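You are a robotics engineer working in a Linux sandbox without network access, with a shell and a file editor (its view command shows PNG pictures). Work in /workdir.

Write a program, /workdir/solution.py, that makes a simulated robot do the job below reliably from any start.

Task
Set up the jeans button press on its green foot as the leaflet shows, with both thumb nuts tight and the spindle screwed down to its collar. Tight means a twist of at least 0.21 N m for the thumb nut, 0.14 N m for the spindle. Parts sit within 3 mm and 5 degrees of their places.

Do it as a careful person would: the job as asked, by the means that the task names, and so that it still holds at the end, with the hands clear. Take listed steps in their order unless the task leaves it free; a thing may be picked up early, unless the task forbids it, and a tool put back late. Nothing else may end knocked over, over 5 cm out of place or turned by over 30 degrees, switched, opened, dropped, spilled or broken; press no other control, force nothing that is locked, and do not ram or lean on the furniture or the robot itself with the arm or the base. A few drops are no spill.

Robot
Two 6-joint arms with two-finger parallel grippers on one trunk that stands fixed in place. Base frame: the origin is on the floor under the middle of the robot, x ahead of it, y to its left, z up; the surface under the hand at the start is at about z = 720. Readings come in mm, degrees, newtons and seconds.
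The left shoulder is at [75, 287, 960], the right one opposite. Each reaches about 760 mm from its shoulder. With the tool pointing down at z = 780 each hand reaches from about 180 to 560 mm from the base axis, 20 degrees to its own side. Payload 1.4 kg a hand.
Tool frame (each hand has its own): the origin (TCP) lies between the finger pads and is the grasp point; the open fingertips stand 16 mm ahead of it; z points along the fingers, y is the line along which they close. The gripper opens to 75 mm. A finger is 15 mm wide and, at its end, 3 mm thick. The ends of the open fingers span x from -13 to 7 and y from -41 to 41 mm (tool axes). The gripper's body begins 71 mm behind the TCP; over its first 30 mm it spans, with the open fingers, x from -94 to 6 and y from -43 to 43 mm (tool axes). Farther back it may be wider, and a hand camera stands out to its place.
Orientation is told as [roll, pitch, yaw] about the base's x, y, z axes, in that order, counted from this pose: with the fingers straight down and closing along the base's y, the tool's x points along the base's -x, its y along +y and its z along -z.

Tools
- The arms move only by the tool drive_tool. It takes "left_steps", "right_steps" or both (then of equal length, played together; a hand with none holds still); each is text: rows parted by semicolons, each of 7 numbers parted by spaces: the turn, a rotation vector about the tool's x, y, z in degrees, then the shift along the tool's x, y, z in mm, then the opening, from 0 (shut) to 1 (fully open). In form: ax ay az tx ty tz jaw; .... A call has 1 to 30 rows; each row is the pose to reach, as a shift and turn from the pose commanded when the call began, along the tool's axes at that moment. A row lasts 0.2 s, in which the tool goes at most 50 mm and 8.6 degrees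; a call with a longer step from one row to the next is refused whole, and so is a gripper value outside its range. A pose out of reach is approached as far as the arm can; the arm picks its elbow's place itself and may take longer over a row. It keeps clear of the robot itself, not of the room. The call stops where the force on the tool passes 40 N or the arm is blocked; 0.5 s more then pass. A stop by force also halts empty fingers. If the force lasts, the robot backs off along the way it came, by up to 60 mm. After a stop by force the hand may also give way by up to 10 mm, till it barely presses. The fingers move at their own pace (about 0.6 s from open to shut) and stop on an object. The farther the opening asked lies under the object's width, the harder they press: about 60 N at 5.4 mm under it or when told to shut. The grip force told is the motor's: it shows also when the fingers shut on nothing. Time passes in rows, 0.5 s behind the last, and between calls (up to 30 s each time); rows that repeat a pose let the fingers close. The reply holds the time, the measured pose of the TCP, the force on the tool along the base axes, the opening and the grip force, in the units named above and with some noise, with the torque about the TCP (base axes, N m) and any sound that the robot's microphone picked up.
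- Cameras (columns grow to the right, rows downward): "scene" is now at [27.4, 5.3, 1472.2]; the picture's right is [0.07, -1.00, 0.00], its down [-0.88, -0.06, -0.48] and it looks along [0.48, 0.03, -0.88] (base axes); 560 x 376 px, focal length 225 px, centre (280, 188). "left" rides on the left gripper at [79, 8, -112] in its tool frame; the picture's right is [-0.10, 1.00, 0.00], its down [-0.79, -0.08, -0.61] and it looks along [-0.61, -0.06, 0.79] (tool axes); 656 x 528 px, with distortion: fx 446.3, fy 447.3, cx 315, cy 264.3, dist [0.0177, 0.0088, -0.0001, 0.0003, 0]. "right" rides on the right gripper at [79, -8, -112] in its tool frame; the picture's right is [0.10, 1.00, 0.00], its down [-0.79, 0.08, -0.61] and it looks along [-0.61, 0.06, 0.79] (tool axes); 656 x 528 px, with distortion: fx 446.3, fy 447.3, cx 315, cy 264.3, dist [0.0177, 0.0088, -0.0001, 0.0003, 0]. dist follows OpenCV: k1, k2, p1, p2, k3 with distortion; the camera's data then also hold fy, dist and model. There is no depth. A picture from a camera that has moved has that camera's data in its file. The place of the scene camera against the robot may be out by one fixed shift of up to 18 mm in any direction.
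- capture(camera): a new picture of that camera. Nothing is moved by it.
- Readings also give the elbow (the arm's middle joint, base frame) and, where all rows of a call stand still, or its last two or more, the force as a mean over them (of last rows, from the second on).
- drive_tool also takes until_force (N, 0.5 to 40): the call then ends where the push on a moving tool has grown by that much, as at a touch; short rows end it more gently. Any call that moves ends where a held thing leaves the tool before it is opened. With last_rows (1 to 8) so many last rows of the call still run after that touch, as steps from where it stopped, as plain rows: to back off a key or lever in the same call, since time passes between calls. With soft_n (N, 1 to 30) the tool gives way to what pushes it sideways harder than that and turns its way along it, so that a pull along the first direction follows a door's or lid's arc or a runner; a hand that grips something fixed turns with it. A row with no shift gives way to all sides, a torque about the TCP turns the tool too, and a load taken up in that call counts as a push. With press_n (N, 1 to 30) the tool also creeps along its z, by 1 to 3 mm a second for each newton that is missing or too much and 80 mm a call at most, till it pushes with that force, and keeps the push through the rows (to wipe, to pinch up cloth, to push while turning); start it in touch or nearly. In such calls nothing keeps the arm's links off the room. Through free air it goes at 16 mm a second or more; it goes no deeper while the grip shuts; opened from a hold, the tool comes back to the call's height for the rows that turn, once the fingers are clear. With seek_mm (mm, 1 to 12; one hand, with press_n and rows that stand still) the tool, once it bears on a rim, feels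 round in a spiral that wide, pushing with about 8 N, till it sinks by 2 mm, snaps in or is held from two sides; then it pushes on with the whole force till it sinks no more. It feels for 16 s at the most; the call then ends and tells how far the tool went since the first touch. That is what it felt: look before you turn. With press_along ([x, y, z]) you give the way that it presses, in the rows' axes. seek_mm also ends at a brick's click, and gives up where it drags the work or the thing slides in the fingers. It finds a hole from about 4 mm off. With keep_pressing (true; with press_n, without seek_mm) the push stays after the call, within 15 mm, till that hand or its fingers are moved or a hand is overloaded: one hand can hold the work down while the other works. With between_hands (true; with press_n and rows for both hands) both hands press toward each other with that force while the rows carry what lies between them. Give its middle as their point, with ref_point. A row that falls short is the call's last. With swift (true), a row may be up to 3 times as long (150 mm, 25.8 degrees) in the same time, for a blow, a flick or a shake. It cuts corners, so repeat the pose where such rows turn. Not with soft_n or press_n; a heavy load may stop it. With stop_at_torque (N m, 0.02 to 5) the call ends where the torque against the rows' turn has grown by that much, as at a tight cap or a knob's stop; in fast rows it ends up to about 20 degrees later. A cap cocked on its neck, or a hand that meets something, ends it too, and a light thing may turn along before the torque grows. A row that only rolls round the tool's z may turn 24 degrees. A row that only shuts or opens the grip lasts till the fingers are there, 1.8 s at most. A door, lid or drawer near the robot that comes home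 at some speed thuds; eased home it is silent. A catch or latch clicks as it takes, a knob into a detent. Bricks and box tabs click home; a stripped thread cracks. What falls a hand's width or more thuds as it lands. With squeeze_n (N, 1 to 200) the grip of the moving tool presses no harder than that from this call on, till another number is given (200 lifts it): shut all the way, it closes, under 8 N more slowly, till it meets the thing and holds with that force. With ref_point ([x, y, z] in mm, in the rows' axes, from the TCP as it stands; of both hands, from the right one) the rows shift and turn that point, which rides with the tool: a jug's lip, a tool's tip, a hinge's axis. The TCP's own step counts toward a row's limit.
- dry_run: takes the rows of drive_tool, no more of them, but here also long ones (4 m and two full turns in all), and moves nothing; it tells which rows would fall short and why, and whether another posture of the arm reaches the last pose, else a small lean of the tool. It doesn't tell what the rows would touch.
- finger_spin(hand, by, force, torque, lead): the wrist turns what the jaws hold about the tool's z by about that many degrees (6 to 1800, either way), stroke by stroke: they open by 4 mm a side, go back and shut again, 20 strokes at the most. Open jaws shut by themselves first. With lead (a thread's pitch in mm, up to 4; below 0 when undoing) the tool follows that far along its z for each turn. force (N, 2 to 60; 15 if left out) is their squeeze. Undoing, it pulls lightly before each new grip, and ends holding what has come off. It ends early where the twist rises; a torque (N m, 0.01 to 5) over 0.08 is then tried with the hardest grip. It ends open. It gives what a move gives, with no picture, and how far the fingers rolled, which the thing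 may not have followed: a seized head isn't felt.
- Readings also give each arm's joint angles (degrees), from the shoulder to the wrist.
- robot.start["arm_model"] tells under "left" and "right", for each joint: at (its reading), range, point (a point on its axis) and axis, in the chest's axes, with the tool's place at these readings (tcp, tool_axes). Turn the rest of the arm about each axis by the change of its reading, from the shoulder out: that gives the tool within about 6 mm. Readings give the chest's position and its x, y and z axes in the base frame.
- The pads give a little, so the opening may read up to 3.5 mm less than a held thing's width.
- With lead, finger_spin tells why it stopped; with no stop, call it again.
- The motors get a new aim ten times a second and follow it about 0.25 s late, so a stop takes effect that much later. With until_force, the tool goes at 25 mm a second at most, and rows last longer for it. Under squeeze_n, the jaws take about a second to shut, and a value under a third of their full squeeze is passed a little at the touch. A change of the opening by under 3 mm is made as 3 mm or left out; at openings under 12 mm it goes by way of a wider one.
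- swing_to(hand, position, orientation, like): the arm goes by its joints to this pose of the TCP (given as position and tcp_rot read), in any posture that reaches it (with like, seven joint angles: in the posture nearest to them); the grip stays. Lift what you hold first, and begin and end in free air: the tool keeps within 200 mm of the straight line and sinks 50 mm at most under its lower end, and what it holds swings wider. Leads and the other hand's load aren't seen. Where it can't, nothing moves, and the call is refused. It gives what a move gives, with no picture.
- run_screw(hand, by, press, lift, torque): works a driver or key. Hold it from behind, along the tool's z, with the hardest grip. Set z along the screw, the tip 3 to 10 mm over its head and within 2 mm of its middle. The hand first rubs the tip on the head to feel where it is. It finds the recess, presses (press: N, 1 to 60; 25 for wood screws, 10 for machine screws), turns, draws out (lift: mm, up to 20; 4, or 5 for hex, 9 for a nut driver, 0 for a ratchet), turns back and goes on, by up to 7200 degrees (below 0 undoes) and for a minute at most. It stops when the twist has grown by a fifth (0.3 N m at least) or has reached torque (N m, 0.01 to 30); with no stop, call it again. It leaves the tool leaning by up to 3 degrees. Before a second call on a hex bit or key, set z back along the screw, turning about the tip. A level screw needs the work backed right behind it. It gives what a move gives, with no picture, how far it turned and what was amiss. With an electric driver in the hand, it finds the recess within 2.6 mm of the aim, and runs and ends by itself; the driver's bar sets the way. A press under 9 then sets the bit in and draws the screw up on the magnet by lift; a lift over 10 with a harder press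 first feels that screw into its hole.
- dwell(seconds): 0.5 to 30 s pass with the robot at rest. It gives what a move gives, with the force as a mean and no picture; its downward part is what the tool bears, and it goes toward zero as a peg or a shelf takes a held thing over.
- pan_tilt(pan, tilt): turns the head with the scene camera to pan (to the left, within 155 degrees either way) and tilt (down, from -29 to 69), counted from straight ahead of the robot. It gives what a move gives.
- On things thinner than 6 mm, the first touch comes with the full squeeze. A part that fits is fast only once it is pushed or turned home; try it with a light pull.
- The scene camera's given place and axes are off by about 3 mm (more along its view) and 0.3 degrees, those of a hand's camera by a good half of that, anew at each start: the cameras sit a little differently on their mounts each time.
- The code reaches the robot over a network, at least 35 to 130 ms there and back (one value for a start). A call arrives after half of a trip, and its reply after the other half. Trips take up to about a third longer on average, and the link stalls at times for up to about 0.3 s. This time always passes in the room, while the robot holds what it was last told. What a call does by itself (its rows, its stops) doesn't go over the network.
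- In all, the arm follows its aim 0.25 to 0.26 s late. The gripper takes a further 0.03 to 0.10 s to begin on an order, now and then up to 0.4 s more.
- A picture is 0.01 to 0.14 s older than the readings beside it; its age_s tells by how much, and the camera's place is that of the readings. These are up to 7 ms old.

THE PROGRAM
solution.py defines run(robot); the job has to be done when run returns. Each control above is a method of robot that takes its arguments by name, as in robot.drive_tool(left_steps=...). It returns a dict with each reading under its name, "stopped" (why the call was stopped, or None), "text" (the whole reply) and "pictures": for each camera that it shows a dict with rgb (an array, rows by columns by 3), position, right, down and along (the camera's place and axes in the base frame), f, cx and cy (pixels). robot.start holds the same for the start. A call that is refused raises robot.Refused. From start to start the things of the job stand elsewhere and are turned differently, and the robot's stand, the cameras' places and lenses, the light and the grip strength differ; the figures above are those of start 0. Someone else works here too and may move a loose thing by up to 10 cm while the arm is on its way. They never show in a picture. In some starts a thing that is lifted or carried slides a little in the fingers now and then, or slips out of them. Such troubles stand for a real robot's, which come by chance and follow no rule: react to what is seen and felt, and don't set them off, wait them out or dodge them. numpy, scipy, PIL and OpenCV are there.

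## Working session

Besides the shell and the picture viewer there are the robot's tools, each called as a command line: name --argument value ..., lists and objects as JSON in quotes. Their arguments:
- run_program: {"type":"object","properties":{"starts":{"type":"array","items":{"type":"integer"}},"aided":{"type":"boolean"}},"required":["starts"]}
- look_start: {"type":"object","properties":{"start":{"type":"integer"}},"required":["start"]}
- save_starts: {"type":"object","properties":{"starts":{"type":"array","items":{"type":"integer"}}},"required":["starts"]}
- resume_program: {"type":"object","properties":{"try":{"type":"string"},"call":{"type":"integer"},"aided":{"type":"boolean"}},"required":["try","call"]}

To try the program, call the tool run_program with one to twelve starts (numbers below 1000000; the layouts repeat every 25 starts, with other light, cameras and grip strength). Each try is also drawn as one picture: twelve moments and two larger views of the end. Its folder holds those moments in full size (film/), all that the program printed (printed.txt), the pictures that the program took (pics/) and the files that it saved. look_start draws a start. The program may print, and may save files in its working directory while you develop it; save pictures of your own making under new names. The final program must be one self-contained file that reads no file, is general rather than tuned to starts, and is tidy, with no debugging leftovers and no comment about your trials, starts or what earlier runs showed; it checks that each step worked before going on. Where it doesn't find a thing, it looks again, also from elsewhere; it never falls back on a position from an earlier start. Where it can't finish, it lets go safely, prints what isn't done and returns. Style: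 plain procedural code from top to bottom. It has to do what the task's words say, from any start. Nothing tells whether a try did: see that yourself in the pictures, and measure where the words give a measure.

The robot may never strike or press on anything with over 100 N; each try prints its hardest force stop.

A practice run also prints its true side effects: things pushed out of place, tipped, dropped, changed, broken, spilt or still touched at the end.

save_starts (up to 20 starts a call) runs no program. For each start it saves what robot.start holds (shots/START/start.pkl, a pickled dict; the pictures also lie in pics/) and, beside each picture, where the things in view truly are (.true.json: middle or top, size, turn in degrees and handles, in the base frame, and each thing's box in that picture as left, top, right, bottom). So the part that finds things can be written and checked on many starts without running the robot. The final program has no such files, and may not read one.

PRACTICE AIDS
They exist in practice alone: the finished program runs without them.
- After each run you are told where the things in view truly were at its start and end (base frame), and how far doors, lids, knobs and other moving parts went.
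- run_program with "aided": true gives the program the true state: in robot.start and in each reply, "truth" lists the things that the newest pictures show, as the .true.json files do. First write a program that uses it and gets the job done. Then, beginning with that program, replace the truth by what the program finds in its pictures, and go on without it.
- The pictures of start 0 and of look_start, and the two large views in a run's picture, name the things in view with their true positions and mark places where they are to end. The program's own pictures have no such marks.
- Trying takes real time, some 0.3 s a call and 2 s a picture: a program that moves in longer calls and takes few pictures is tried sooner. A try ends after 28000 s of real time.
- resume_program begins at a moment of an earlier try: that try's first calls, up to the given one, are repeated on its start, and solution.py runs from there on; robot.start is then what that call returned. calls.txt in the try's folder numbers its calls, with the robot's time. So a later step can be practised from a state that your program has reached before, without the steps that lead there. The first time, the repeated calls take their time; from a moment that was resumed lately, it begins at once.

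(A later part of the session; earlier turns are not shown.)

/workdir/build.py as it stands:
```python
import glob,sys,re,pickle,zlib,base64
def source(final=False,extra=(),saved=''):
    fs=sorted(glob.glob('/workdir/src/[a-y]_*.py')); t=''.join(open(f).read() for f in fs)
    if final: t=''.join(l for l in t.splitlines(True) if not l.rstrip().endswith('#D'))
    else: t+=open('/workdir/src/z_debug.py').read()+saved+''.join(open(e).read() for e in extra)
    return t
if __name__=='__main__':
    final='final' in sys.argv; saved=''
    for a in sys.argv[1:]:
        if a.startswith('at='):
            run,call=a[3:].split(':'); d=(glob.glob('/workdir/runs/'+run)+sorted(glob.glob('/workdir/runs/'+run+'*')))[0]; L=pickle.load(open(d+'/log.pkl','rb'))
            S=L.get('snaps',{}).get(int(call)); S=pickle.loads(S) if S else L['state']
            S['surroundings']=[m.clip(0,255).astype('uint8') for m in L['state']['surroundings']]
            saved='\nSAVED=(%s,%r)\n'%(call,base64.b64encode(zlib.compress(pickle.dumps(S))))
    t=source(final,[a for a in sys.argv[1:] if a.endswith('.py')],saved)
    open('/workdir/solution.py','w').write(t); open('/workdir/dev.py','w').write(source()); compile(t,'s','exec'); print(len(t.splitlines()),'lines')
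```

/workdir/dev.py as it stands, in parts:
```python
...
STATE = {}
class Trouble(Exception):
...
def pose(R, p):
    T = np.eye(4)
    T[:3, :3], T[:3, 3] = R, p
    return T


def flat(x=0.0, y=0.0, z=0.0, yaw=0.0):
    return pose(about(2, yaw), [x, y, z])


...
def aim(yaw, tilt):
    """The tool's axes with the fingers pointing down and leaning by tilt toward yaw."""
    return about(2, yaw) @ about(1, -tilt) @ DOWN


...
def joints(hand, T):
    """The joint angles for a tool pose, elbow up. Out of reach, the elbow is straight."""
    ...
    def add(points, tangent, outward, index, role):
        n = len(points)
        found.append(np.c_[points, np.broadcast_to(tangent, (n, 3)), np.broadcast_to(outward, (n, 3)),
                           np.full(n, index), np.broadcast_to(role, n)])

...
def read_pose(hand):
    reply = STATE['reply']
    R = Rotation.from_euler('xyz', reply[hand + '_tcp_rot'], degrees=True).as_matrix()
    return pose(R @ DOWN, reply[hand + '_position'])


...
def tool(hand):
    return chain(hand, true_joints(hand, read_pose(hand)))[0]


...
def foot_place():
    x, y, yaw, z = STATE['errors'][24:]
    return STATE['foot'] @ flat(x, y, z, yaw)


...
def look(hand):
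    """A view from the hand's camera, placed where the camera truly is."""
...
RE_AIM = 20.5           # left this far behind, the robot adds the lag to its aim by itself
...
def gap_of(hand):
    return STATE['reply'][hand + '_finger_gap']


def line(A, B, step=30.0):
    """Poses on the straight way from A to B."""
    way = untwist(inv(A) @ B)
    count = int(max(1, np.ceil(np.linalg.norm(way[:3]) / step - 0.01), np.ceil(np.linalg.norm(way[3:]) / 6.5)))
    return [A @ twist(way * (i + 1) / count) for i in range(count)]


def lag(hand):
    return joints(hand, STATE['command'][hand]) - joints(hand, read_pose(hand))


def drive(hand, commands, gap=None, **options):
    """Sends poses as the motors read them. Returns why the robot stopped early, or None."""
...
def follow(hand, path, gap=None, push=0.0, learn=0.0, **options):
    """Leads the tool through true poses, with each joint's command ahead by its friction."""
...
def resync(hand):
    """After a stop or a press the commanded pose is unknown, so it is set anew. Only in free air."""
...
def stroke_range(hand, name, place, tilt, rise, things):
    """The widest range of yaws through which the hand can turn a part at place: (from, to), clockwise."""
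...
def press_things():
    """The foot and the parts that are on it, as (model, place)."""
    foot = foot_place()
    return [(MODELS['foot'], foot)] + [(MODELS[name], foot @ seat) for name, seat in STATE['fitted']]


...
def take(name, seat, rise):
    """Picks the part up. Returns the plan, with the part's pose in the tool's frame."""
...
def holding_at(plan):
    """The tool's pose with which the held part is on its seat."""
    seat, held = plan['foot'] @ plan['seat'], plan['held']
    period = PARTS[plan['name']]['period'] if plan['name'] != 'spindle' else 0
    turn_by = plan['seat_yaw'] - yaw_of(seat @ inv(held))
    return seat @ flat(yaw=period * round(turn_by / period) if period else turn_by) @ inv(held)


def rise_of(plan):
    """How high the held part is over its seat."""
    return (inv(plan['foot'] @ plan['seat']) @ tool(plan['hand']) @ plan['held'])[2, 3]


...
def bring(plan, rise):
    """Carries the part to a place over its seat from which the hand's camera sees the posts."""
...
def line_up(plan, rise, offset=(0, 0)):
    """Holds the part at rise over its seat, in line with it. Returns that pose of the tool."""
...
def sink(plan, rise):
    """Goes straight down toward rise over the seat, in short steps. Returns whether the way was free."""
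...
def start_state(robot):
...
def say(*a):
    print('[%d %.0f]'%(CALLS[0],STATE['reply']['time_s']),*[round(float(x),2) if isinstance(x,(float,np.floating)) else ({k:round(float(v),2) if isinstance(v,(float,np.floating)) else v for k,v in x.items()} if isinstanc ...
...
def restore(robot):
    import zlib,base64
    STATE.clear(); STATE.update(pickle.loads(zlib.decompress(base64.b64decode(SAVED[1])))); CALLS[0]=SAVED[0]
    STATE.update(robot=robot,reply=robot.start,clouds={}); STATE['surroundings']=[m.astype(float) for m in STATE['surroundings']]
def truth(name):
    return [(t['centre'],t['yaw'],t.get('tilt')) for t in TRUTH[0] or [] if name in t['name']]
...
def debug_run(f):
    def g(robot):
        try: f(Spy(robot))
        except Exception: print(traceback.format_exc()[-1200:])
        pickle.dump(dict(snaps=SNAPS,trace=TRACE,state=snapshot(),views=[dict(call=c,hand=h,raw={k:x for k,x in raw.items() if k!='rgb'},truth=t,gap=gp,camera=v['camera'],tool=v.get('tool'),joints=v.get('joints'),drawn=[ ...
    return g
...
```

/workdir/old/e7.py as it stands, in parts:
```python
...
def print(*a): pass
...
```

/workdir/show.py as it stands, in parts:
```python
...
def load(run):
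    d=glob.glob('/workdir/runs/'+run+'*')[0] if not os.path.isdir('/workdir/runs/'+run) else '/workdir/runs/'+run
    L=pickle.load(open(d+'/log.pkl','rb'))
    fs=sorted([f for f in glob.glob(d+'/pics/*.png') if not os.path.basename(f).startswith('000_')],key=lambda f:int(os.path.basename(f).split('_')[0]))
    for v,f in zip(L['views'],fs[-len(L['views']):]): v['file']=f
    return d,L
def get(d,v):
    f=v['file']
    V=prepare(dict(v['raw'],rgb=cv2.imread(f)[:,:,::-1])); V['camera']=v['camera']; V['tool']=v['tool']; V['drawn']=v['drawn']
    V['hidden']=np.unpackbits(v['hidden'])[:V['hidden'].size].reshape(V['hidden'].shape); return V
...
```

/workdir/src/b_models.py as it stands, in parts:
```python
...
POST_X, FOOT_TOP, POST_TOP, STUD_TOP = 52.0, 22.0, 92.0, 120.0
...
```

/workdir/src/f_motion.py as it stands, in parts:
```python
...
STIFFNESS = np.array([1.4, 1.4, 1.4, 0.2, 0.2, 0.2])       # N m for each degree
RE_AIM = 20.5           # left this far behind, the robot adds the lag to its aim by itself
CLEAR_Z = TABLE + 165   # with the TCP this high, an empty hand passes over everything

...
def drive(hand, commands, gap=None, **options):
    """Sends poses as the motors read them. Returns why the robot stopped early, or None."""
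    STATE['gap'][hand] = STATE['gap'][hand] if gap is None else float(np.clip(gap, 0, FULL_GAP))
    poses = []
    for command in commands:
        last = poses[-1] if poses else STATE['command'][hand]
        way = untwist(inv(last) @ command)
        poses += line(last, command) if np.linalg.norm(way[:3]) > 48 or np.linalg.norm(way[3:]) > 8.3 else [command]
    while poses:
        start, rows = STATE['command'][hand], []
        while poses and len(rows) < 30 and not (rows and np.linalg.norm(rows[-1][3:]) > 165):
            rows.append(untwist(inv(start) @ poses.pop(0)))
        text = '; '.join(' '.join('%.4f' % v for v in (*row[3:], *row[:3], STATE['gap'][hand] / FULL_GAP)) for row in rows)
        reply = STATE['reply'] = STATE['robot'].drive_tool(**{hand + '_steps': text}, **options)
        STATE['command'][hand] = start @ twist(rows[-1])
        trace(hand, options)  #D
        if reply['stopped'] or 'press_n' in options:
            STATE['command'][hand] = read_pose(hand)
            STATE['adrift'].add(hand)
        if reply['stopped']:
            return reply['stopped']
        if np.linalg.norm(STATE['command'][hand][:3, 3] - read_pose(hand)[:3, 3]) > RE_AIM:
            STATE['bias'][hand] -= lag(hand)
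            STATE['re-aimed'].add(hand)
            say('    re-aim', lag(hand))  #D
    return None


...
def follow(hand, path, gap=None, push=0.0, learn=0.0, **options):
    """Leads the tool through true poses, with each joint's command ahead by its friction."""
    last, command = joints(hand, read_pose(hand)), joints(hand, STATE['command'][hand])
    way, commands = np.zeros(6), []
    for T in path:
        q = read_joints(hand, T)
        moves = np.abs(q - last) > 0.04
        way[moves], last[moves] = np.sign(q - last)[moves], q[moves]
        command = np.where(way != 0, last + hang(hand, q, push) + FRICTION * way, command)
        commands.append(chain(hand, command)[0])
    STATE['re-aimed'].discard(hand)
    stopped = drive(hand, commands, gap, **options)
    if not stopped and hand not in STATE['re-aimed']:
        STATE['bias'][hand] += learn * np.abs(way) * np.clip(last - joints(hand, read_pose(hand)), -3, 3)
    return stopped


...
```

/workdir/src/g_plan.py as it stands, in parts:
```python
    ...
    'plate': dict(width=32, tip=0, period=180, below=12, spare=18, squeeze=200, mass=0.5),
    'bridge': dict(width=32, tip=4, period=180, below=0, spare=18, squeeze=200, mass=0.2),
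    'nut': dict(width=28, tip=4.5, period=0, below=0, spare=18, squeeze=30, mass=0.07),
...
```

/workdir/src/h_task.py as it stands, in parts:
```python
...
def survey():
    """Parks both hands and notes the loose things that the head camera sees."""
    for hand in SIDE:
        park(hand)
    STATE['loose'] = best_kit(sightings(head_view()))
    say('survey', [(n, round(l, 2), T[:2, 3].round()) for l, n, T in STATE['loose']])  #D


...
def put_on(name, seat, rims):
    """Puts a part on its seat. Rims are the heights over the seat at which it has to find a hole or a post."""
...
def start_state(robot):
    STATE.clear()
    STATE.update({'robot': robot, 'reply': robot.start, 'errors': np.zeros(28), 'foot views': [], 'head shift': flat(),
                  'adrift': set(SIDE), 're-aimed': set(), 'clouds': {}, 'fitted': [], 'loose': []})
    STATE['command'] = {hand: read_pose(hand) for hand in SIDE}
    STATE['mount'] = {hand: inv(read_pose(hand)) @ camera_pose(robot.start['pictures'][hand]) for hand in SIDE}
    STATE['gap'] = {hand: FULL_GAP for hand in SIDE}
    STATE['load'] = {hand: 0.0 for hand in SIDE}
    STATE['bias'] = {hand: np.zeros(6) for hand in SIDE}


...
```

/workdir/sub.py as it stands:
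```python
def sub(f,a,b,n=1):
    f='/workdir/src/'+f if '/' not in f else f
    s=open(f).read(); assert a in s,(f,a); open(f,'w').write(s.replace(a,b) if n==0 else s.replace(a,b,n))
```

```bash
cd /workdir && cat > x6.py <<'E'
def run(robot):
    global RE_AIM
    restore(robot); RE_AIM=999
    h='left'
    def rep(tag):
        dev=STATE['command'][h][:3,3]-read_pose(h)[:3,3]
        say(tag,'dev',dev,'read',read_pose(h)[:3,3],'lag',lag(h))
    def go(tag,T,gap=None):
        drive(h,line(STATE['command'][h],T,12),gap); rep(tag)
    def rel(tag,x=0,y=0,z=0,gap=None): go(tag,flat(x,y,z)@STATE['command'][h],gap)
    rep('start')
    rel('up',z=110); rel('zero'); rel('down',z=-15)
    go('far',pose(aim(10,15),[520,340,900])); rel('down',z=-15); rel('zero')
    rel('up',z=15); rel('up',z=15); rel('zero'); rel('zero'); rel('down',z=-15); rel('down',z=-15); rel('up',z=15); rel('up',z=15)
    go('farther',pose(aim(10,35),[640,340,900])); rel('zero'); rel('down',z=-15); rel('down',z=-15); rel('up',z=15); rel('up',z=15); rel('zero')
    go('near',pose(aim(10,0),[330,340,900])); rel('down',z=-15); rel('zero'); rel('down',z=-15); rel('zero'); rel('up',z=15); rel('up',z=15)
    go('far',pose(aim(10,15),[520,340,900])); rel('up',z=25); rel('zero');rel('zero')
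    rel('open',gap=75); rel('zero'); rel('zero'); rel('down',z=-15); rel('zero'); rel('down',z=-15); rel('zero'); rel('up',z=15); rel('up',z=15)
run=debug_run(run)
E
python3 build.py x6.py at=018:221
```

```text
1289 lines
```

resume_program --try "018_start0" --call 221 --aided true

```text
start 0: the program ran to its end; ended at 344 s after 41 calls; force stops 0; side effects: none; picture: runs/019_start0/film.png
truly, at the start (base frame, mm): cup die middle [437.0, -98.0, 756.0], turned -97.0 degrees; punch plate middle [431.0, 342.0, 743.0], turned -79.0 degrees; bridge middle [257.0, 10.0, 733.0], turned 108.0 degrees; spring sleeve middle [541.0, 149.0, 738.0], turned 28.0 degrees; spring sleeve middle [396.0, 216.0, 738.0], turned -64.0 degrees; thumb nut middle [375.0, -266.0, 728.0], turned -21.0 degrees; thumb nut middle [299.0, -253.0, 728.0], turned 111.0 degrees; spindle middle [426.0, -183.0, 765.0], turned -97.0 degrees; die block middle [431.0, -143.0, 738.0], turned -97.0 degrees; scrap tray middle [417.0, -425.0, 737.0], turned -90.0 degrees; plate rest middle [431.0, 342.0, 731.0], turned -79.0 degrees
truly, at the end (base frame, mm): cup die middle [417.0, 50.0, 742.0], turned -37.0 degrees; punch plate middle [526.0, 331.0, 733.0], turned -150.0 degrees; bridge middle [257.0, 10.0, 733.0], turned 108.0 degrees; spring sleeve middle [417.0, -2.0, 760.0], turned 8.0 degrees; spring sleeve middle [417.0, 102.0, 760.0], turned -83.0 degrees; thumb nut middle [375.0, -266.0, 728.0], turned -21.0 degrees; thumb nut middle [299.0, -253.0, 728.0], turned 111.0 degrees; spindle middle [425.0, -183.0, 765.0], turned -96.0 degrees; plate rest middle [427.0, 340.0, 731.0], turned -78.0 degrees; scrap tray middle [417.0, -425.0, 737.0], turned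 -90.0 degrees; clamp nut middle [407.0, -650.0, 869.0], turned -90.0 degrees; grader lid middle [407.0, -650.0, 844.0], turned -90.0 degrees; leaflet middle [752.0, 8.0, 853.0], turned -85.0 degrees; die block middle [429.0, -143.0, 738.0], turned -96.0 degrees; red sieve middle [407.0, -650.0, 822.0], turned -90.0 degrees; cracked sieve middle [407.0, -650.0, 801.0], turned -90.0 degrees
.9  0.7  0.2]
[238 314] down dev [13.6  0.1 14.8] read [626.4 339.9 870.2] lag [-0.2 -0.7 -0.6 -2.6  0.6  0.1]
[239 315] down dev [14.3  0.1 14.2] read [625.7 339.9 855.8] lag [-0.2 -0.5 -1.  -2.3  0.6  0.1]
[240 316] up dev [15.6  0.3 22.4] read [624.4 339.7 862.6] lag [-0.2 -0.7 -2.3 -1.2  0.6  0.2]
[241 317] up dev [15.5  0.8 23.5] read [624.5 339.2 876.5] lag [-0.2 -0.6 -2.6 -1.   0.6  0.1]
[242 317] zero dev [15.4  0.8 23.6] read [624.6 339.2 876.4] lag [-0.2 -0.7 -2.6 -1.   0.6  0.1]
[243 323] near dev [-4.8 -1.1  9.5] read [334.8 341.1 890.5] lag [ 0.1 -1.5 -0.4  2.1 -0.4 -0.3]
[244 324] down dev [-0.5 -0.7  5.4] read [330.5 340.7 879.6] lag [ 0.1 -0.5 -0.7  1.3 -0.4 -0.2]
[245 325] zero dev [-0.3 -0.7  5.4] read [330.3 340.7 879.6] lag [ 0.1 -0.5 -0.6  1.2 -0.4 -0.2]
[246 326] down dev [-1.6 -0.7  1.4] read [331.6 340.7 868.6] lag [ 0.1  0.1 -0.3  0.8 -0.4 -0.2]
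[247 327] zero dev [-1.3 -0.5  1.6] read [331.3 340.5 868.4] lag [ 0.1  0.  -0.3  0.8 -0.4 -0.2]
[248 328] up dev [ 3.1 -0.2 11.7] read [326.9 340.2 873.3] lag [ 0.1 -1.1 -1.6  1.9 -0.4 -0.2]
[249 329] up dev [ 1.3 -0.1 14.1] read [328.7 340.1 885.9] lag [ 0.1 -1.5 -1.7  2.4 -0.4 -0.2]
[250 333] far dev [ 6.5 -0.2  9.9] read [513.5 340.2 890.1] lag [-0.3 -0.1 -2.1  0.8  0.6  0.2]
[251 334] up dev [ 7.7  0.6 14.1] read [512.3 339.4 910.9] lag [-0.2 -0.1 -3.   1.2  0.6  0.2]
[252 335] zero dev [ 7.5  0.5 13.8] read [512.5 339.5 911.2] lag [-0.2  0.  -3.   1.3  0.6  0.2]
[253 336] zero dev [ 7.4  0.5 13.7] read [512.6 339.5 911.3] lag [-0.2 -0.  -3.   1.2  0.6  0.2]
[254 337]    SOUND left joints allow a turn about the tool's z of: [120.0, -110.0] | heard: thud
[254 337] open dev [2.1 0.3 5. ] read [517.9 339.7 920. ] lag [-0.2  0.1 -1.2  0.7  0.6  0.2]
[255 338] zero dev [2.1 0.3 4.9] read [517.9 339.7 920.1] lag [-0.2  0.1 -1.2  0.7  0.6  0.2]
[256 339] zero dev [2.1 0.3 4.9] read [517.9 339.7 920.1] lag [-0.2  0.1 -1.2  0.7  0.6  0.2]
[257 340] down dev [2.4 0.1 1.9] read [517.6 339.9 908.1] lag [-0.2 -0.1 -0.2 -0.3  0.6  0.2]
[258 340] zero dev [2.5 0.2 2.1] read [517.5 339.8 907.9] lag [-0.2 -0.1 -0.3 -0.3  0.6  0.2]
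[259 342] down dev [ 1.6  0.1 -0.9] read [518.4 339.9 895.9] lag [-0.2  0.   0.2 -0.6  0.6  0.2]
[260 342] zero dev [ 1.7  0.2 -0.8] read [518.3 339.8 895.8] lag [-0.2 -0.   0.3 -0.7  0.6  0.2]
[261 343] up dev [1.9 0.  5.5] read [518.1 340.  904.5] lag [-0.2 -0.1 -1.1  0.7  0.6  0.2]
[262 344] up dev [0.8 0.1 2.7] read [519.2 339.9 922.3] lag [-0.2  0.2 -0.9  0.7  0.6  0.2]
```

```bash
cd /workdir && head -20 runs/019_start0/printed.txt
```

```text
[221 292] start dev [-3.7  2.1 -4.8] read [428.5 340.4 760.1] lag [ 0.2  0.6  0.3 -0.1  0.5  0.2]
[222 294] up dev [ 6.9  4.9 17.6] read [417.9 337.6 847.7] lag [ 0.4 -2.3 -1.   0.6  0.4 -0. ]
[223 295] zero dev [ 6.7  4.9 17.7] read [418.1 337.6 847.6] lag [ 0.4 -2.2 -1.1  0.8  0.4 -0. ]
[224 296] down dev [2.4 2.8 6.1] read [422.4 339.7 844.2] lag [ 0.1 -1.1  0.1 -0.2  0.5  0. ]
[225 299] far dev [ 5.9 -3.7 10.8] read [514.1 343.7 889.2] lag [-0.4 -0.2 -2.1  1.  -0.6 -0.3]
[226 300] down dev [ 5.2 -4.   5.4] read [514.8 344.  879.6] lag [-0.4 -0.3 -0.6 -0.3 -0.5 -0.2]
[227 301] zero dev [ 5.3 -3.9  5.4] read [514.7 343.9 879.6] lag [-0.4 -0.3 -0.7 -0.3 -0.6 -0.3]
[228 302] up dev [ 5.2 -3.6 11.3] read [514.8 343.6 888.7] lag [-0.3 -0.7 -1.3  0.4 -0.5 -0.2]
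[229 303] up dev [ 5.3 -2.4 12.5] read [514.7 342.4 902.5] lag [-0.2 -0.8 -1.4  0.5 -0.5 -0.2]
[230 304] zero dev [ 5.2 -2.1 12.7] read [514.8 342.1 902.3] lag [-0.2 -0.8 -1.4  0.5 -0.5 -0.3]
[231 305] zero dev [ 5.1 -2.  12.6] read [514.9 342.  902.4] lag [-0.1 -0.8 -1.4  0.4 -0.5 -0.3]
[232 306] down dev [ 3.6 -2.4  6.9] read [516.4 342.4 893.1] lag [-0.2 -1.   0.2 -0.8 -0.5 -0.3]
[233 307] down dev [ 5.8 -2.5  7.8] read [514.2 342.5 877.2] lag [-0.2 -0.7 -0.4 -0.6 -0.5 -0.2]
[234 308] up dev [ 6.  -2.1 13.2] read [514.  342.1 886.8] lag [-0.2 -0.9 -1.5  0.5 -0.5 -0.2]
[235 309] up dev [ 7.  -2.1 15.9] read [513.  342.1 899.1] lag [-0.2 -0.8 -2.1  0.8 -0.4 -0.2]
[236 312] farther dev [19.8 -0.5 21. ] read [620.2 340.5 879. ] lag [-0.3  0.  -3.  -1.9  0.5  0.1]
[237 313] zero dev [19.7 -0.4 20.8] read [620.3 340.4 879.2] lag [-0.3  0.  -3.  -1.9  0.7  0.2]
[238 314] down dev [13.6  0.1 14.8] read [626.4 339.9 870.2] lag [-0.2 -0.7 -0.6 -2.6  0.6  0.1]
[239 315] down dev [14.3  0.1 14.2] read [625.7 339.9 855.8] lag [-0.2 -0.5 -1.  -2.3  0.6  0.1]
[240 316] up dev [15.6  0.3 22.4] read [624.4 339.7 862.6] lag [-0.2 -0.7 -2.3 -1.2  0.6  0.2]
```

```bash
cd /workdir && grep -n swing runs/016_start0/calls.txt | tail -3; cat > x6.py <<'E'
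def run(robot):
    global RE_AIM
    restore(robot); RE_AIM=999
    h='left'
    def rep(tag):
        dev=STATE['command'][h][:3,3]-read_pose(h)[:3,3]
        say(tag,'dev',dev,'lag',lag(h))
    def go(tag,T,step=12):
        drive(h,line(STATE['command'][h],T,step)); rep(tag)
    def rel(tag,x=0,y=0,z=0,step=12): go(tag,flat(x,y,z)@STATE['command'][h],step)
    rel('up',z=110); go('far',pose(aim(10,25),[590,340,880])); rel('down',z=-15); rel('down',z=-15)
    for n,s in ((18,20),(28,14),(28,30),(45,46)):
        rel('up %d %d'%(n,s),z=n,step=s); rel('down',z=-n,step=s)
    STATE['adrift'].add(h); resync(h); rep('swing')
    rel('down',z=-15)
    for n,s in ((18,9),(18,20),(28,14),(28,30),(45,46)):
        rel('up %d %d'%(n,s),z=n,step=s); rel('down',z=-n,step=s)
run=debug_run(run)
E
python3 build.py x6.py at=018:221
```

```text
154:154 242.1 s swing_to
171:171 263.9 s swing_to
185:185 280.3 s swing_to
1288 lines
```

resume_program --try "018_start0" --call 221

```text
start 0: the program ran to its end; ended at 318 s after 24 calls; force stops 0; side effects: press ram is still touched; picture: runs/020_start0/film.png
truly, at the start (base frame, mm): cup die middle [437.0, -98.0, 756.0], turned -97.0 degrees; punch plate middle [431.0, 342.0, 743.0], turned -79.0 degrees; bridge middle [257.0, 10.0, 733.0], turned 108.0 degrees; spring sleeve middle [541.0, 149.0, 738.0], turned 28.0 degrees; spring sleeve middle [396.0, 216.0, 738.0], turned -64.0 degrees; thumb nut middle [375.0, -266.0, 728.0], turned -21.0 degrees; thumb nut middle [299.0, -253.0, 728.0], turned 111.0 degrees; spindle middle [426.0, -183.0, 765.0], turned -97.0 degrees; die block middle [431.0, -143.0, 738.0], turned -97.0 degrees; scrap tray middle [417.0, -425.0, 737.0], turned -90.0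 degrees; plate rest middle [431.0, 342.0, 731.0], turned -79.0 degrees
truly, at the end (base frame, mm): cup die middle [417.0, 50.0, 742.0], turned -37.0 degrees; punch plate middle [570.0, 340.0, 791.0], turned -165.0 degrees; bridge middle [257.0, 10.0, 733.0], turned 108.0 degrees; spring sleeve middle [417.0, -2.0, 760.0], turned 8.0 degrees; spring sleeve middle [417.0, 102.0, 760.0], turned -83.0 degrees; thumb nut middle [375.0, -266.0, 728.0], turned -21.0 degrees; thumb nut middle [299.0, -253.0, 728.0], turned 111.0 degrees; spindle middle [425.0, -183.0, 765.0], turned -96.0 degrees; plate rest middle [429.0, 341.0, 731.0], turned -79.0 degrees; leaflet middle [752.0, 8.0, 853.0], turned -85.0 degrees; scrap tray middle [417.0, -425.0, 737.0], turned -90.0 degrees; clamp nut middle [407.0, -650.0, 869.0], turned -90.0 degrees; grader lid middle [407.0, -650.0, 844.0], turned -90.0 degrees; die block middle [429.0, -143.0, 738.0], turned -96.0 degrees; red sieve middle [407.0, -650.0, 822.0], turned -90.0 degrees; cracked sieve middle [407.0, -650.0, 801.0], turned -90.0 degrees
[222 294] up dev [ 6.9  4.9 17.6] lag [ 0.4 -2.3 -1.   0.6  0.4 -0. ]
[223 298] far dev [ 8.7 -2.4 13.7] lag [-0.3 -1.  -0.7 -0.9 -0.2 -0.3]
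[224 299] down dev [ 9.  -3.7  8.9] lag [-0.4 -1.   0.4 -2.1 -0.2 -0.1]
[225 300] down dev [ 9.2 -2.7  7.8] lag [-0.3 -0.9  0.5 -2.3 -0.3 -0.2]
[226 300] up 18 20 dev [13.6 -2.2 21.7] lag [-0.2 -1.4 -1.7 -0.7 -0.5 -0.2]
[227 301] down dev [10.1 -2.6 12. ] lag [-0.3 -0.9 -0.5 -1.3 -0.4 -0.2]
[228 302] up 28 14 dev [10.3 -2.1 20.1] lag [-0.2 -1.5 -1.1 -0.6 -0.3 -0.2]
[229 303] down dev [10.7 -1.2 11.5] lag [-0.1 -0.9 -0.3 -1.7 -0.3 -0.2]
[230 304] up 28 30 dev [13.4 -0.8 24.7] lag [-0.1 -1.6 -1.9 -0.4 -0.4 -0.3]
[231 305] down dev [ 9.7 -0.7 11.7] lag [-0.  -1.  -0.3 -1.5 -0.4 -0.3]
[232 306] up 45 46 dev [ 9.  -1.4 19.6] lag [-0.1 -1.5 -1.  -0.6 -0.3 -0.2]
[233 307] down dev [11.5 -0.5 12.7] lag [-0.1 -1.  -0.5 -1.7 -0.3 -0.2]
[234 307] swing dev [ 5.1 -0.3  6. ] lag [-0.1 -0.3 -0.6 -0.3 -0.1  0. ]
[235 308] down dev [ 8.  -0.5  6.5] lag [-0.1 -0.5 -0.3 -1.3 -0.1  0. ]
[236 309] up 18 9 dev [14.6  0.2 23.8] lag [-0.1 -1.3 -2.7  0.5 -0.  -0. ]
[237 310] down dev [10.1  0.6 11.5] lag [ 0.  -0.5 -1.4 -0.3 -0.1 -0.1]
[238 311] up 18 20 dev [14.5  0.5 23.9] lag [-0.  -1.3 -2.6  0.5 -0.2 -0.1]
[239 312] down dev [ 8.2 -0.6  8.6] lag [-0.1 -0.5 -0.8 -0.7 -0.1 -0.1]
[240 313] up 28 14 dev [12.6  0.5 24.8] lag [-0.  -1.6 -2.3  0.5 -0.1 -0.1]
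[241 314] down dev [10.2 -0.1 10.8] lag [-0.1 -0.4 -1.4 -0.4 -0.1 -0. ]
[242 315] up 28 30 dev [16.6  0.7 29.9] lag [-0.  -1.7 -3.1  0.7 -0.  -0. ]
[243 316] down dev [ 9.  -1.3 10.9] lag [-0.2 -0.4 -1.4 -0.1  0.   0. ]
[244 317] up 45 46 dev [11.3  0.5 24.4] lag [-0.  -2.  -1.4 -0.2 -0.  -0.1]
[245 318] down dev [11.   0.4 10.1] lag [-0.  -0.4 -1.3 -0.8 -0.1 -0.1]
```

```bash
cd /workdir && python3 - <<'E'
from show import *
np.set_printoptions(precision=1,suppress=True,linewidth=220)
for run,a,b in (('016',186,224),('014',173,179)):
  d,L=load(run)
  for t in L['trace']:
    if a<=t['call']<=b: print(t['call'],t['cmd'][:3,3],joints(t['hand'],t['cmd']),t['T'],t['grip'],t.get('text','')[52:])
E
cat x4.py | head -40
```

```text
186 [422.   48.  924.5] [-37.3  36.4  68.2  66.5  -5.6 -53.3] [-0.14, -0.09, -0.06] 59.9 0, -180.0]
187 [415.   35.8 896.9] [-38.3  36.9  73.6  60.6  -8.1 -55.8] [0.05, -0.02, 0.04] 60.3 0, -180.0]
188 [422.   48.  924.5] [-37.3  36.4  68.2  66.5  -5.6 -53.3] [-0.06, -0.04, -0.09] 59.8 0, -180.0]
189 [415.   35.8 896.9] [-38.3  36.9  73.6  60.6  -8.1 -55.8] [0.1, -0.01, 0.01] 59.6 0, -180.0]
190 [422.   48.  924.5] [-37.3  36.4  68.2  66.5  -5.6 -53.3] [-0.14, -0.05, -0.07] 60.1 0, -180.0]
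191 [415.   35.8 896.9] [-38.3  36.9  73.6  60.6  -8.1 -55.8] [0.06, 0.01, 0.04] 60.5 0, -180.0]
192 [422.   48.  924.5] [-37.3  36.4  68.2  66.5  -5.6 -53.3] [-0.1, -0.03, -0.03] 60.0 0, -180.0]
193 [415.   35.8 896.9] [-38.3  36.9  73.6  60.6  -8.1 -55.8] [0.04, 0.01, 0.06] 60.1 0, -180.0]
194 [423.   48.1 924.5] [-37.2  36.6  67.8  66.6  -5.7 -53.4] [-0.07, -0.01, -0.03] 59.7 0, -180.0]
195 [416.   35.8 896.9] [-38.2  37.1  73.3  60.7  -8.2 -55.9] [0.06, 0.0, 0.05] 59.9 0, -180.0]
196 [424.   48.1 924.5] [-37.1  36.9  67.5  66.7  -5.7 -53.5] [-0.12, -0.03, -0.05] 60.1 0, -180.0]
197 [417.   35.8 896.9] [-38.1  37.3  72.9  60.9  -8.2 -56. ] [0.06, 0.01, 0.12] 59.9 0, -180.0]
198 [422.   49.1 924.5] [-37.2  36.3  68.5  66.4  -5.7 -53.4] [-0.03, 0.0, -0.03] 60.2 0, -180.0]
199 [415.   36.8 896.9] [-38.2  36.7  73.8  60.5  -8.2 -55.9] [0.09, 0.0, 0.04] 59.8 0, -180.0]
200 [422.   50.1 924.5] [-37.1  36.1  68.7  66.3  -5.7 -53.5] [-0.08, 0.01, -0.06] 59.8 0, -180.0]
201 [415.   37.8 896.9] [-38.1  36.6  74.1  60.4  -8.2 -56. ] [0.04, -0.07, 0.02] 59.4 0, -180.0]
202 [422.   48.  926.5] [-37.3  36.4  67.8  66.9  -5.6 -53.3] [-0.08, -0.04, -0.06] 59.9 0, -180.0]
203 [415.   35.8 898.9] [-38.3  36.8  73.2  61.   -8.1 -55.8] [0.08, 0.02, 0.02] 60.3 0, -180.0]
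204 [422.   48.  928.5] [-37.3  36.4  67.3  67.4  -5.6 -53.3] [-0.03, -0.01, -0.05] 60.3 0, -180.0]
205 [415.   35.8 900.9] [-38.3  36.8  72.9  61.4  -8.1 -55.8] [0.05, 0.0, 0.02] 59.9 0, -180.0]
206 [422.   48.  930.5] [-37.3  36.4  66.8  67.8  -5.6 -53.3] [-0.11, -0.08, -0.02] 59.9 0, -180.0]
207 [415.   35.8 902.9] [-38.3  36.7  72.5  61.9  -8.1 -55.8] [0.06, -0.05, 0.06] 59.2 0, -180.0]
208 [422.   48.  925.5] [-37.3  36.4  68.   66.7  -5.6 -53.3] [-0.14, -0.05, -0.03] 60.1 0, -180.0]
209 [415.   35.8 896.9] [-38.3  36.9  73.6  60.6  -8.1 -55.8] [0.06, 0.0, 0.06] 60.0 0, -180.0]
210 [422.   48.  925.5] [-37.3  36.4  68.   66.7  -5.6 -53.3] [-0.08, -0.05, -0.05] 59.8 0, -180.0]
211 [415.   35.8 896.9] [-38.3  36.9  73.6  60.6  -8.1 -55.8] [0.09, 0.04, 0.04] 60.5 0, -180.0]
212 [422.   48.  925.5] [-37.3  36.4  68.   66.7  -5.6 -53.3] [-0.06, -0.04, -0.03] 60.0 0, -180.0]
213 [415.   35.8 896.9] [-38.3  36.9  73.6  60.6  -8.1 -55.8] [0.06, 0.0, 0.0] 60.6 0, -180.0]
214 [422.   48.  925.5] [-37.3  36.4  68.   66.7  -5.6 -53.3] [-0.08, -0.05, -0.03] 59.9 0, -180.0]
215 [415.   35.8 896.9] [-38.3  36.9  73.6  60.6  -8.1 -55.8] [0.04, 0.01, 0.03] 59.9 0, -180.0]
216 [423.   48.1 925.5] [-37.2  36.6  67.6  66.8  -5.7 -53.4] [-0.07, -0.05, -0.08] 59.9 0, -180.0]
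217 [416.   35.8 896.9] [-38.2  37.1  73.3  60.7  -8.2 -55.9] [0.08, 0.0, 0.05] 59.9 0, -180.0]
218 [424.   48.1 925.5] [-37.1  36.9  67.3  67.   -5.7 -53.5] [-0.04, -0.03, -0.05] 59.7 0, -180.0]
219 [417.   35.8 896.9] [-38.1  37.3  72.9  60.9  -8.2 -56. ] [0.09, -0.05, 0.07] 59.9 0, -180.0]
220 [422.   49.1 925.5] [-37.2  36.3  68.2  66.6  -5.7 -53.4] [-0.03, 0.03, -0.03] 59.8 0, -180.0]
221 [415.   36.8 896.9] [-38.2  36.7  73.8  60.5  -8.2 -55.9] [0.04, 0.06, -0.03] 60.1 0, -180.0]
222 [422.   50.1 925.5] [-37.1  36.1  68.5  66.5  -5.7 -53.5] [-0.08, -0.07, -0.07] 60.1 0, -180.0]
223 [415.   37.8 896.9] [-38.1  36.6  74.1  60.4  -8.2 -56. ] [0.05, -0.02, 0.03] 59.3 0, -180.0]
224 [422.   48.  927.5] [-37.3  36.4  67.5  67.1  -5.6 -53.3] [-0.1, -0.05, -0.03] 60.1 0, -180.0]
173 [411.7  36.9 862.5] [-38.8  39.4  77.3  56.3  -7.4 -56.6] [0.01, -0.01, 0.05] 60.3 
176 [414.6  36.8 872.4] [-38.1  36.9  79.2  54.1  -8.2 -55.4] [0.09, -0.04, -0.03] 60.1 
177 [416.3  32.  889.9] [-38.5  35.2  78.2  55.1  -8.4 -56.1] [0.0, -0.13, 0.07] 59.6 
178 [414.9  40.2 860.6] [-38.1  38.6  79.1  54.1  -7.3 -55.4] [0.06, -0.01, -0.04] 60.2 
def run(robot):
    restore(robot)
    hand='left'; STATE['load'][hand]=0.45; STATE['gap'][hand]=0
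    STATE['adrift'].add(hand); resync(hand)
    G=flat(z=30)@read_pose(hand)
    def approach(G,step,n):
        q=joints(hand,flat(z=step*n+12)@G)+[1,0,0,0,2.5,2.5]
        drive(hand,[chain(hand,q)[0]]*3)
        drive(hand,[flat(z=step*k)@G for k in range(n,-1,-1)])
        return read_pose(hand)[:3,3]-G[:3,3], joints(hand,G)-joints(hand,read_pose(hand))
    np.set_printoptions(precision=2)
    for step,n in ((3,5),(8,2),(1.5,10)):
        print('step',step)
        for k in range(4): print(*approach(G,step,n))
        for d in ((1,0,0),(2,0,0),(0,1,0),(0,2,0),(0,0,2),(0,0,4),(0,0,6)): print(d,*approach(flat(*d)@G,step,n))
run=debug_run(run)
```

```bash
cd /workdir && cat > x6.py <<'E'
def run(robot):
    global RE_AIM
    start_state(robot) if 0 else None
    STATE.update(robot=robot,reply=robot.start,gap={'left':0},adrift={'left'},command={},bias={'left':np.zeros(6)},errors=np.zeros(28),load={'left':0.5}); STATE['re-aimed']=set(); RE_AIM=999
    h='left'
    def rep(tag):
        dev=STATE['command'][h][:3,3]-read_pose(h)[:3,3]
        say(tag,'dev',dev,'lag',lag(h))
    def go(tag,T,step=12):
        drive(h,line(STATE['command'][h],T,step)); tag and rep(tag)
    def rel(tag,x=0,y=0,z=0,step=12): go(tag,flat(x,y,z)@STATE['command'][h],step)
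    def sync(): STATE['adrift'].add(h); resync(h)
    sync(); home=STATE['command'][h]
    for where in (home,flat(-60,200,0)@home,pose(aim(10,25),[590,340,880])):
        go('',flat(z=30)@where); sync(); go('base',where)
        for n,s in ((18,20),(28,30),(12,20),(28,30)):
            rel('up %d %d'%(n,s),z=n,step=s); rel(' down',z=-n,step=s)
run=debug_run(run)
E
python3 build.py x6.py
```

```text
1286 lines
```

resume_program --try "016_start0" --call 211

```text
start 0: the program ran to its end; ended at 355 s after 34 calls; force stops 0; side effects: press ram is still touched; picture: runs/021_start0/film.png
truly, at the start (base frame, mm): cup die middle [437.0, -98.0, 756.0], turned -97.0 degrees; punch plate middle [431.0, 342.0, 743.0], turned -79.0 degrees; bridge middle [257.0, 10.0, 733.0], turned 108.0 degrees; spring sleeve middle [541.0, 149.0, 738.0], turned 28.0 degrees; spring sleeve middle [396.0, 216.0, 738.0], turned -64.0 degrees; thumb nut middle [375.0, -266.0, 728.0], turned -21.0 degrees; thumb nut middle [299.0, -253.0, 728.0], turned 111.0 degrees; spindle middle [426.0, -183.0, 765.0], turned -97.0 degrees; die block middle [431.0, -143.0, 738.0], turned -97.0 degrees; scrap tray middle [417.0, -425.0, 737.0], turned -90.0 degrees; plate rest middle [431.0, 342.0, 731.0], turned -79.0 degrees
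truly, at the end (base frame, mm): cup die middle [414.0, 47.0, 750.0], turned -53.0 degrees; punch plate middle [584.0, 335.0, 843.0], turned -166.0 degrees; bridge middle [257.0, 10.0, 733.0], turned 108.0 degrees; spring sleeve middle [417.0, -2.0, 760.0], turned 8.0 degrees; spring sleeve middle [418.0, 102.0, 760.0], turned -82.0 degrees; thumb nut middle [375.0, -266.0, 728.0], turned -21.0 degrees; thumb nut middle [299.0, -253.0, 728.0], turned 111.0 degrees; spindle middle [425.0, -183.0, 765.0], turned -96.0 degrees; plate rest middle [430.0, 341.0, 731.0], turned -79.0 degrees; leaflet middle [752.0, 8.0, 853.0], turned -85.0 degrees; scrap tray middle [417.0, -425.0, 737.0], turned -90.0 degrees; clamp nut middle [407.0, -650.0, 869.0], turned -90.0 degrees; grader lid middle [407.0, -650.0, 844.0], turned -90.0 degrees; die block middle [429.0, -144.0, 738.0], turned -96.0 degrees; red sieve middle [407.0, -650.0, 822.0], turned -90.0 degrees; cracked sieve middle [407.0, -650.0, 801.0], turned -90.0 degrees
[4 323] base dev [ 1.3 -3.   7.8] lag [-0.2 -1.  -0.2 -0.2  0.   0. ]
[5 324] up 18 20 dev [ 1.8 -2.9 13.7] lag [-0.2 -1.3 -0.9  0.6  0.   0. ]
[6 324]  down dev [-0.1 -2.   5.6] lag [-0.2 -0.9  0.3 -0.3  0.   0.1]
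[7 325] up 28 30 dev [ 2.1 -3.6 14.3] lag [-0.2 -1.4 -1.   0.4 -0.   0.1]
[8 326]  down dev [ 1.5 -2.7  5.6] lag [-0.1 -0.9  0.3 -0.7 -0.1  0. ]
[9 327] up 12 20 dev [ 3.8 -4.1 14.2] lag [-0.1 -1.1 -1.4  0.6 -0.  -0. ]
[10 328]  down dev [ 0.5 -1.4  6.8] lag [-0.1 -0.9  0.  -0.   0.   0.1]
[11 329] up 28 30 dev [ 1.2 -2.3 14.1] lag [-0.1 -1.4 -0.9  0.7 -0.   0.1]
[12 329]  down dev [ 0.2 -1.3  5. ] lag [-0.1 -0.9  0.4 -0.4  0.  -0. ]
[15 336] base dev [2.4 0.2 1.1] lag [ 0.3 -0.3  0.  -0.4 -0.3 -0.6]
[16 336] up 18 20 dev [ 7.  -0.9 13.2] lag [ 0.3 -1.5 -1.5  0.8 -0.3 -0.6]
[17 337]  down dev [ 0.9 -0.3  1.1] lag [ 0.1 -0.3  0.1 -0.1 -0.3 -0.4]
[18 338] up 28 30 dev [ 3.6 -1.4 12.9] lag [ 0.1 -2.  -0.8  0.6 -0.3 -0.4]
[19 339]  down dev [ 0.4 -0.6 -0.1] lag [ 0.1 -0.4  0.5 -0.6 -0.3 -0.4]
[20 340] up 12 20 dev [ 6.5 -1.8 10.5] lag [ 0.1 -1.1 -1.3  0.5 -0.3 -0.4]
[21 340]  down dev [ 0.1 -0.2  0.6] lag [ 0.1 -0.3  0.2 -0.2 -0.3 -0.3]
[22 341] up 28 30 dev [ 5.6 -1.6 12.7] lag [ 0.1 -1.8 -0.9  0.3 -0.3 -0.4]
[23 342]  down dev [ 1.2 -0.4 -0.2] lag [ 0.1 -0.1  0.2 -0.4 -0.2 -0.3]
[26 349] base dev [11.1  2.9 18.5] lag [ 0.2 -1.4 -1.  -1.1  0.3  0.2]
[27 350] up 18 20 dev [14.3  3.2 27.9] lag [ 0.2 -1.3 -3.2  0.3  0.2  0.1]
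[28 350]  down dev [10.8  2.7 17.9] lag [ 0.2 -1.4 -0.9 -1.1  0.2  0.1]
[29 351] up 28 30 dev [ 8.6  2.2 18.3] lag [ 0.1 -1.  -1.7 -0.2  0.3  0.2]
[30 352]  down dev [12.2  2.5 17.4] lag [ 0.1 -1.3 -0.9 -1.5  0.3  0.1]
[31 353] up 12 20 dev [13.5  2.2 25. ] lag [ 0.1 -1.2 -2.7  0.   0.2  0.1]
[32 354]  down dev [11.1  2.9 19.1] lag [ 0.2 -1.3 -1.3 -0.8  0.3  0.2]
[33 354] up 28 30 dev [11.5  2.6 25.2] lag [ 0.1 -1.1 -3.   0.5  0.2  0.1]
[34 355]  down dev [ 9.9  3.1 14.6] lag [ 0.2 -1.3 -0.4 -1.6  0.2  0. ]
```

```bash
cd /workdir
python3 - <<'E'
from sub import sub
f='src/f_motion.py'
sub(f,"RE_AIM = 20.5           # left this far behind, the robot adds the lag to its aim by itself\n","")
sub(f,"""        if np.linalg.norm(STATE['command'][hand][:3, 3] - read_pose(hand)[:3, 3]) > RE_AIM:
            STATE['bias'][hand] -= lag(hand)
            STATE['re-aimed'].add(hand)
            say('    re-aim', lag(hand))  #D
""","")
sub(f,"    STATE['re-aimed'].discard(hand)\n","")
sub(f,"    if not stopped and hand not in STATE['re-aimed']:\n","    if not stopped:\n")
sub('src/h_task.py',"'re-aimed': set(), ","")
sub('src/g_plan.py',"squeeze=200, mass=0.2)","squeeze=200, mass=0.55)")
E
cat > x7.py <<'E'
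def run(robot):
    restore(robot); STATE['adrift'].add('left'); resync('left')
    put_on('bridge', flat(z=POST_TOP), (28,))
    survey()
run=debug_run(run)
E
python3 build.py x7.py at=018:272
```

```text
1269 lines
```

resume_program --try "018_start0" --call 272 --aided true

```text
start 0: the program ran to its end; ended at 415 s after 44 calls; force stops 0; side effects: none; picture: runs/022_start0/film.png
truly, at the start (base frame, mm): cup die middle [437.0, -98.0, 756.0], turned -97.0 degrees; punch plate middle [431.0, 342.0, 743.0], turned -79.0 degrees; bridge middle [257.0, 10.0, 733.0], turned 108.0 degrees; spring sleeve middle [541.0, 149.0, 738.0], turned 28.0 degrees; spring sleeve middle [396.0, 216.0, 738.0], turned -64.0 degrees; thumb nut middle [375.0, -266.0, 728.0], turned -21.0 degrees; thumb nut middle [299.0, -253.0, 728.0], turned 111.0 degrees; spindle middle [426.0, -183.0, 765.0], turned -97.0 degrees; die block middle [431.0, -143.0, 738.0], turned -97.0 degrees; scrap tray middle [417.0, -425.0, 737.0], turned -90.0 degrees; plate rest middle [431.0, 342.0, 731.0], turned -79.0 degrees
truly, at the end (base frame, mm): punch plate middle [417.0, 50.0, 779.0], turned 90.0 degrees; bridge middle [417.0, 50.0, 825.0], turned 90.0 degrees; thumb nut middle [375.0, -266.0, 728.0], turned -21.0 degrees; thumb nut middle [299.0, -253.0, 728.0], turned 111.0 degrees; spindle middle [425.0, -183.0, 765.0], turned -96.0 degrees; plate rest middle [430.0, 341.0, 731.0], turned -79.0 degrees; scrap tray middle [417.0, -425.0, 737.0], turned -90.0 degrees; clamp nut middle [407.0, -650.0, 869.0], turned -90.0 degrees; grader lid middle [407.0, -650.0, 844.0], turned -90.0 degrees; die block middle [429.0, -143.0, 738.0], turned -96.0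 degrees; red sieve middle [407.0, -650.0, 822.0], turned -90.0 degrees; cracked sieve middle [407.0, -650.0, 801.0], turned -90.0 degrees
[274 360] survey [('bridge', 0.8, array([243.,  14.])), ('nut', 0.93, array([ 286., -248.])), ('nut', 0.91, array([ 364., -260.])), ('full block', 0.89, array([ 418., -136.])), ('plate on rest', 0.73, array([419., 348.]))]
[274 360] plan bridge {'ease': 0.89, 'hand': 'left', 'tilt': 15, 'yaw': 288.0, 'seat_yaw': 270.81}
[277 366]   locate bridge 0.84 0.82 256 [246.5   9.8 721.8] [-5.6 -2.3  1.8  0.   0.   0.7]
[280 369]   locate bridge 0.86 0.83 202 [245.3   9.6 721.4] [ 0.2  1.2 -0.4  0.   0.1  0. ]
[282 372]     down 0 [-0.9  0.4 -1.2] 0.14
[283 373]   gripped 32.0 59.8 [ 1.  -0.2  1.1 -0.1  0.1  0. ]
[286 376]   in hand bridge 0.7 159 [ 0.4 -0.4 -1.  -0.  -0.1  0.2] y 0.5
[289 381]   in hand bridge 0.69 156 [-0.2  0.1 -0.1  0.2  0.1 -0. ] y 0.4
[289 381]   press 0.87 76 [ 0.6 -0.8  1.1  0.   0.   0. ]
[292 387]     down 2 [ 0.8 -0.7  0.3] 0.44
[294 388]   in hand bridge 0.61 136 [ 0.  -0.1  0.  -0.2  0.1  0. ] y 0.5
[294 388]   press 1.0 38 [-0.1  0.8 -0.2 -0.   0.  -0. ]
[294 388]    lined [ 1.7 -0.7  0.1]
[297 393]     down 2 [0.3 0.4 1.1] 0.45
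[299 394]   in hand bridge 0.66 147 [ 0.1 -0.1  0.1 -0.3  0.1 -0. ] y 0.6
[299 394]   press 1.0 38 [ 0.3  0.  -0.3  0.  -0.   0. ]
[299 394]    lined [0.4 0.4 1.3]
[303 399]   sunk 18.98 [ 1.2 -0.2] [1.0, -0.2, -2.8]
[309 405]   blocked at -1.25 behind 5.75 [2.1 0.4] [2.5, -1.2, 2.7]
[314 409]   TRUE [([417.0, 50.0, 825.0], 90.0, 0)]
[316 414] survey [('nut', 0.93, array([ 286., -248.])), ('nut', 0.91, array([ 364., -260.])), ('full block', 0.89, array([ 418., -137.])), ('plate on rest', 0.73, array([419., 348.]))]
```

```bash
cd /workdir && python3 show.py 022 289 294 299 314
```

```text
(no output)
```

View /workdir/v/a.png

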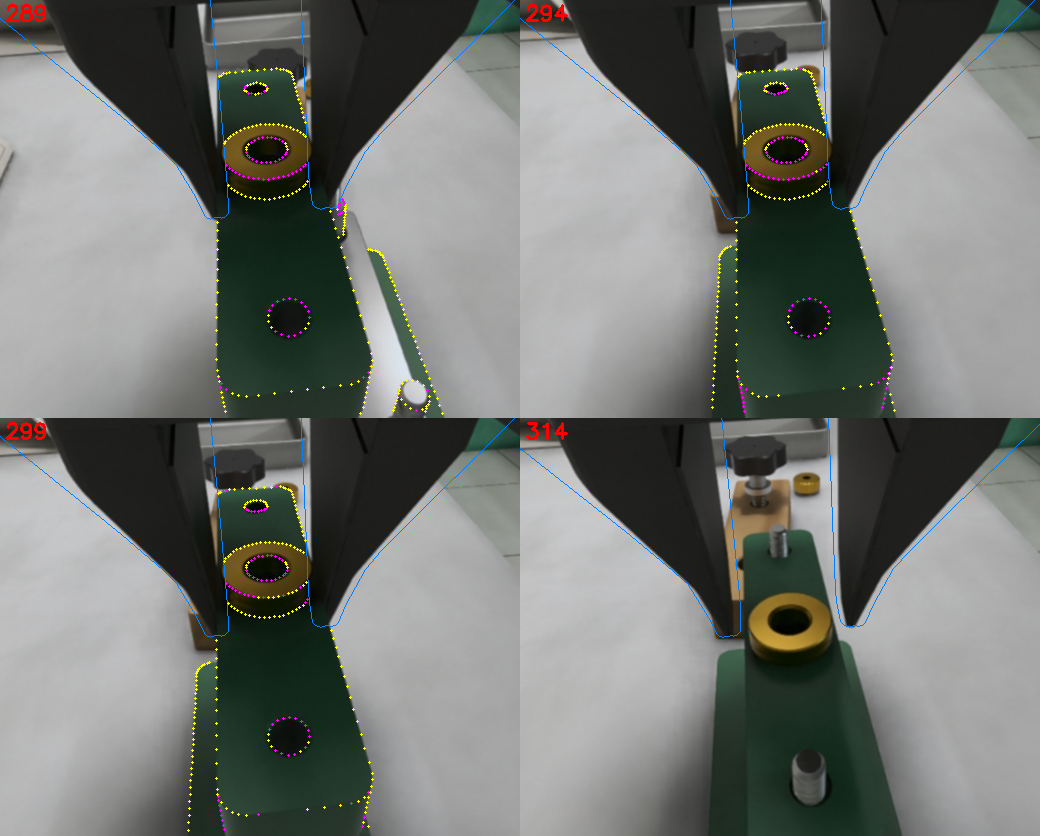

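```bash
cd /workdir
cat > x8.py <<'E'
def arc(plan, start, end, rise, step=7.0, pitch=0.0):
    yaws = np.linspace(start, end, int(np.ceil(abs(end - start) / step)) + 1)[1:]
    return [flat(z=rise + pitch * (yaw - start) / 360) @ holding_at(dict(plan, seat_yaw=yaw)) for yaw in yaws]

def rep(plan, tag):
    h=plan['hand']; r=STATE['reply']
    say(tag,'rise',rise_of(plan),'xy',(tool(h)@plan['held'])[:2,3]-(plan['foot']@plan['seat'])[:2,3],'lag',lag(h),'T',r[h+'_torque'][2],'F',r[h+'_wrist_force'][2],'gap',gap_of(h),r[h+'_gripper_force'],r['stopped'] or '')

def run(robot):
    restore(robot)
    name='nut'; seat=flat(-POST_X,0,POST_TOP+18)
    plan = dict(take(name, foot_place() @ seat, 15), name=name, seat=seat); STATE['plan']=plan
    hand=plan['hand']
    bring(plan, 14)
    line_up(plan, 14)
    sink(plan, 2); rep(plan,'set')
    a,b=stroke_range(hand,name,foot_place()@seat,plan['tilt'],15,press_things()); say('range',a,b,plan['seat_yaw'])
    a=plan['seat_yaw']
    follow(hand, arc(plan,a,b,7,pitch=2),push=4); rep(plan,'turned')
    look(hand); say(truth('thumb nut'))
    follow(hand, [flat(z=k)@tool(hand) for k in (2,4,6,8)]); rep(plan,'pulled')
    look(hand); say(truth('thumb nut'))
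run=debug_run(run)
E
python3 build.py x8.py at=022:314
```

```text
1287 lines
```

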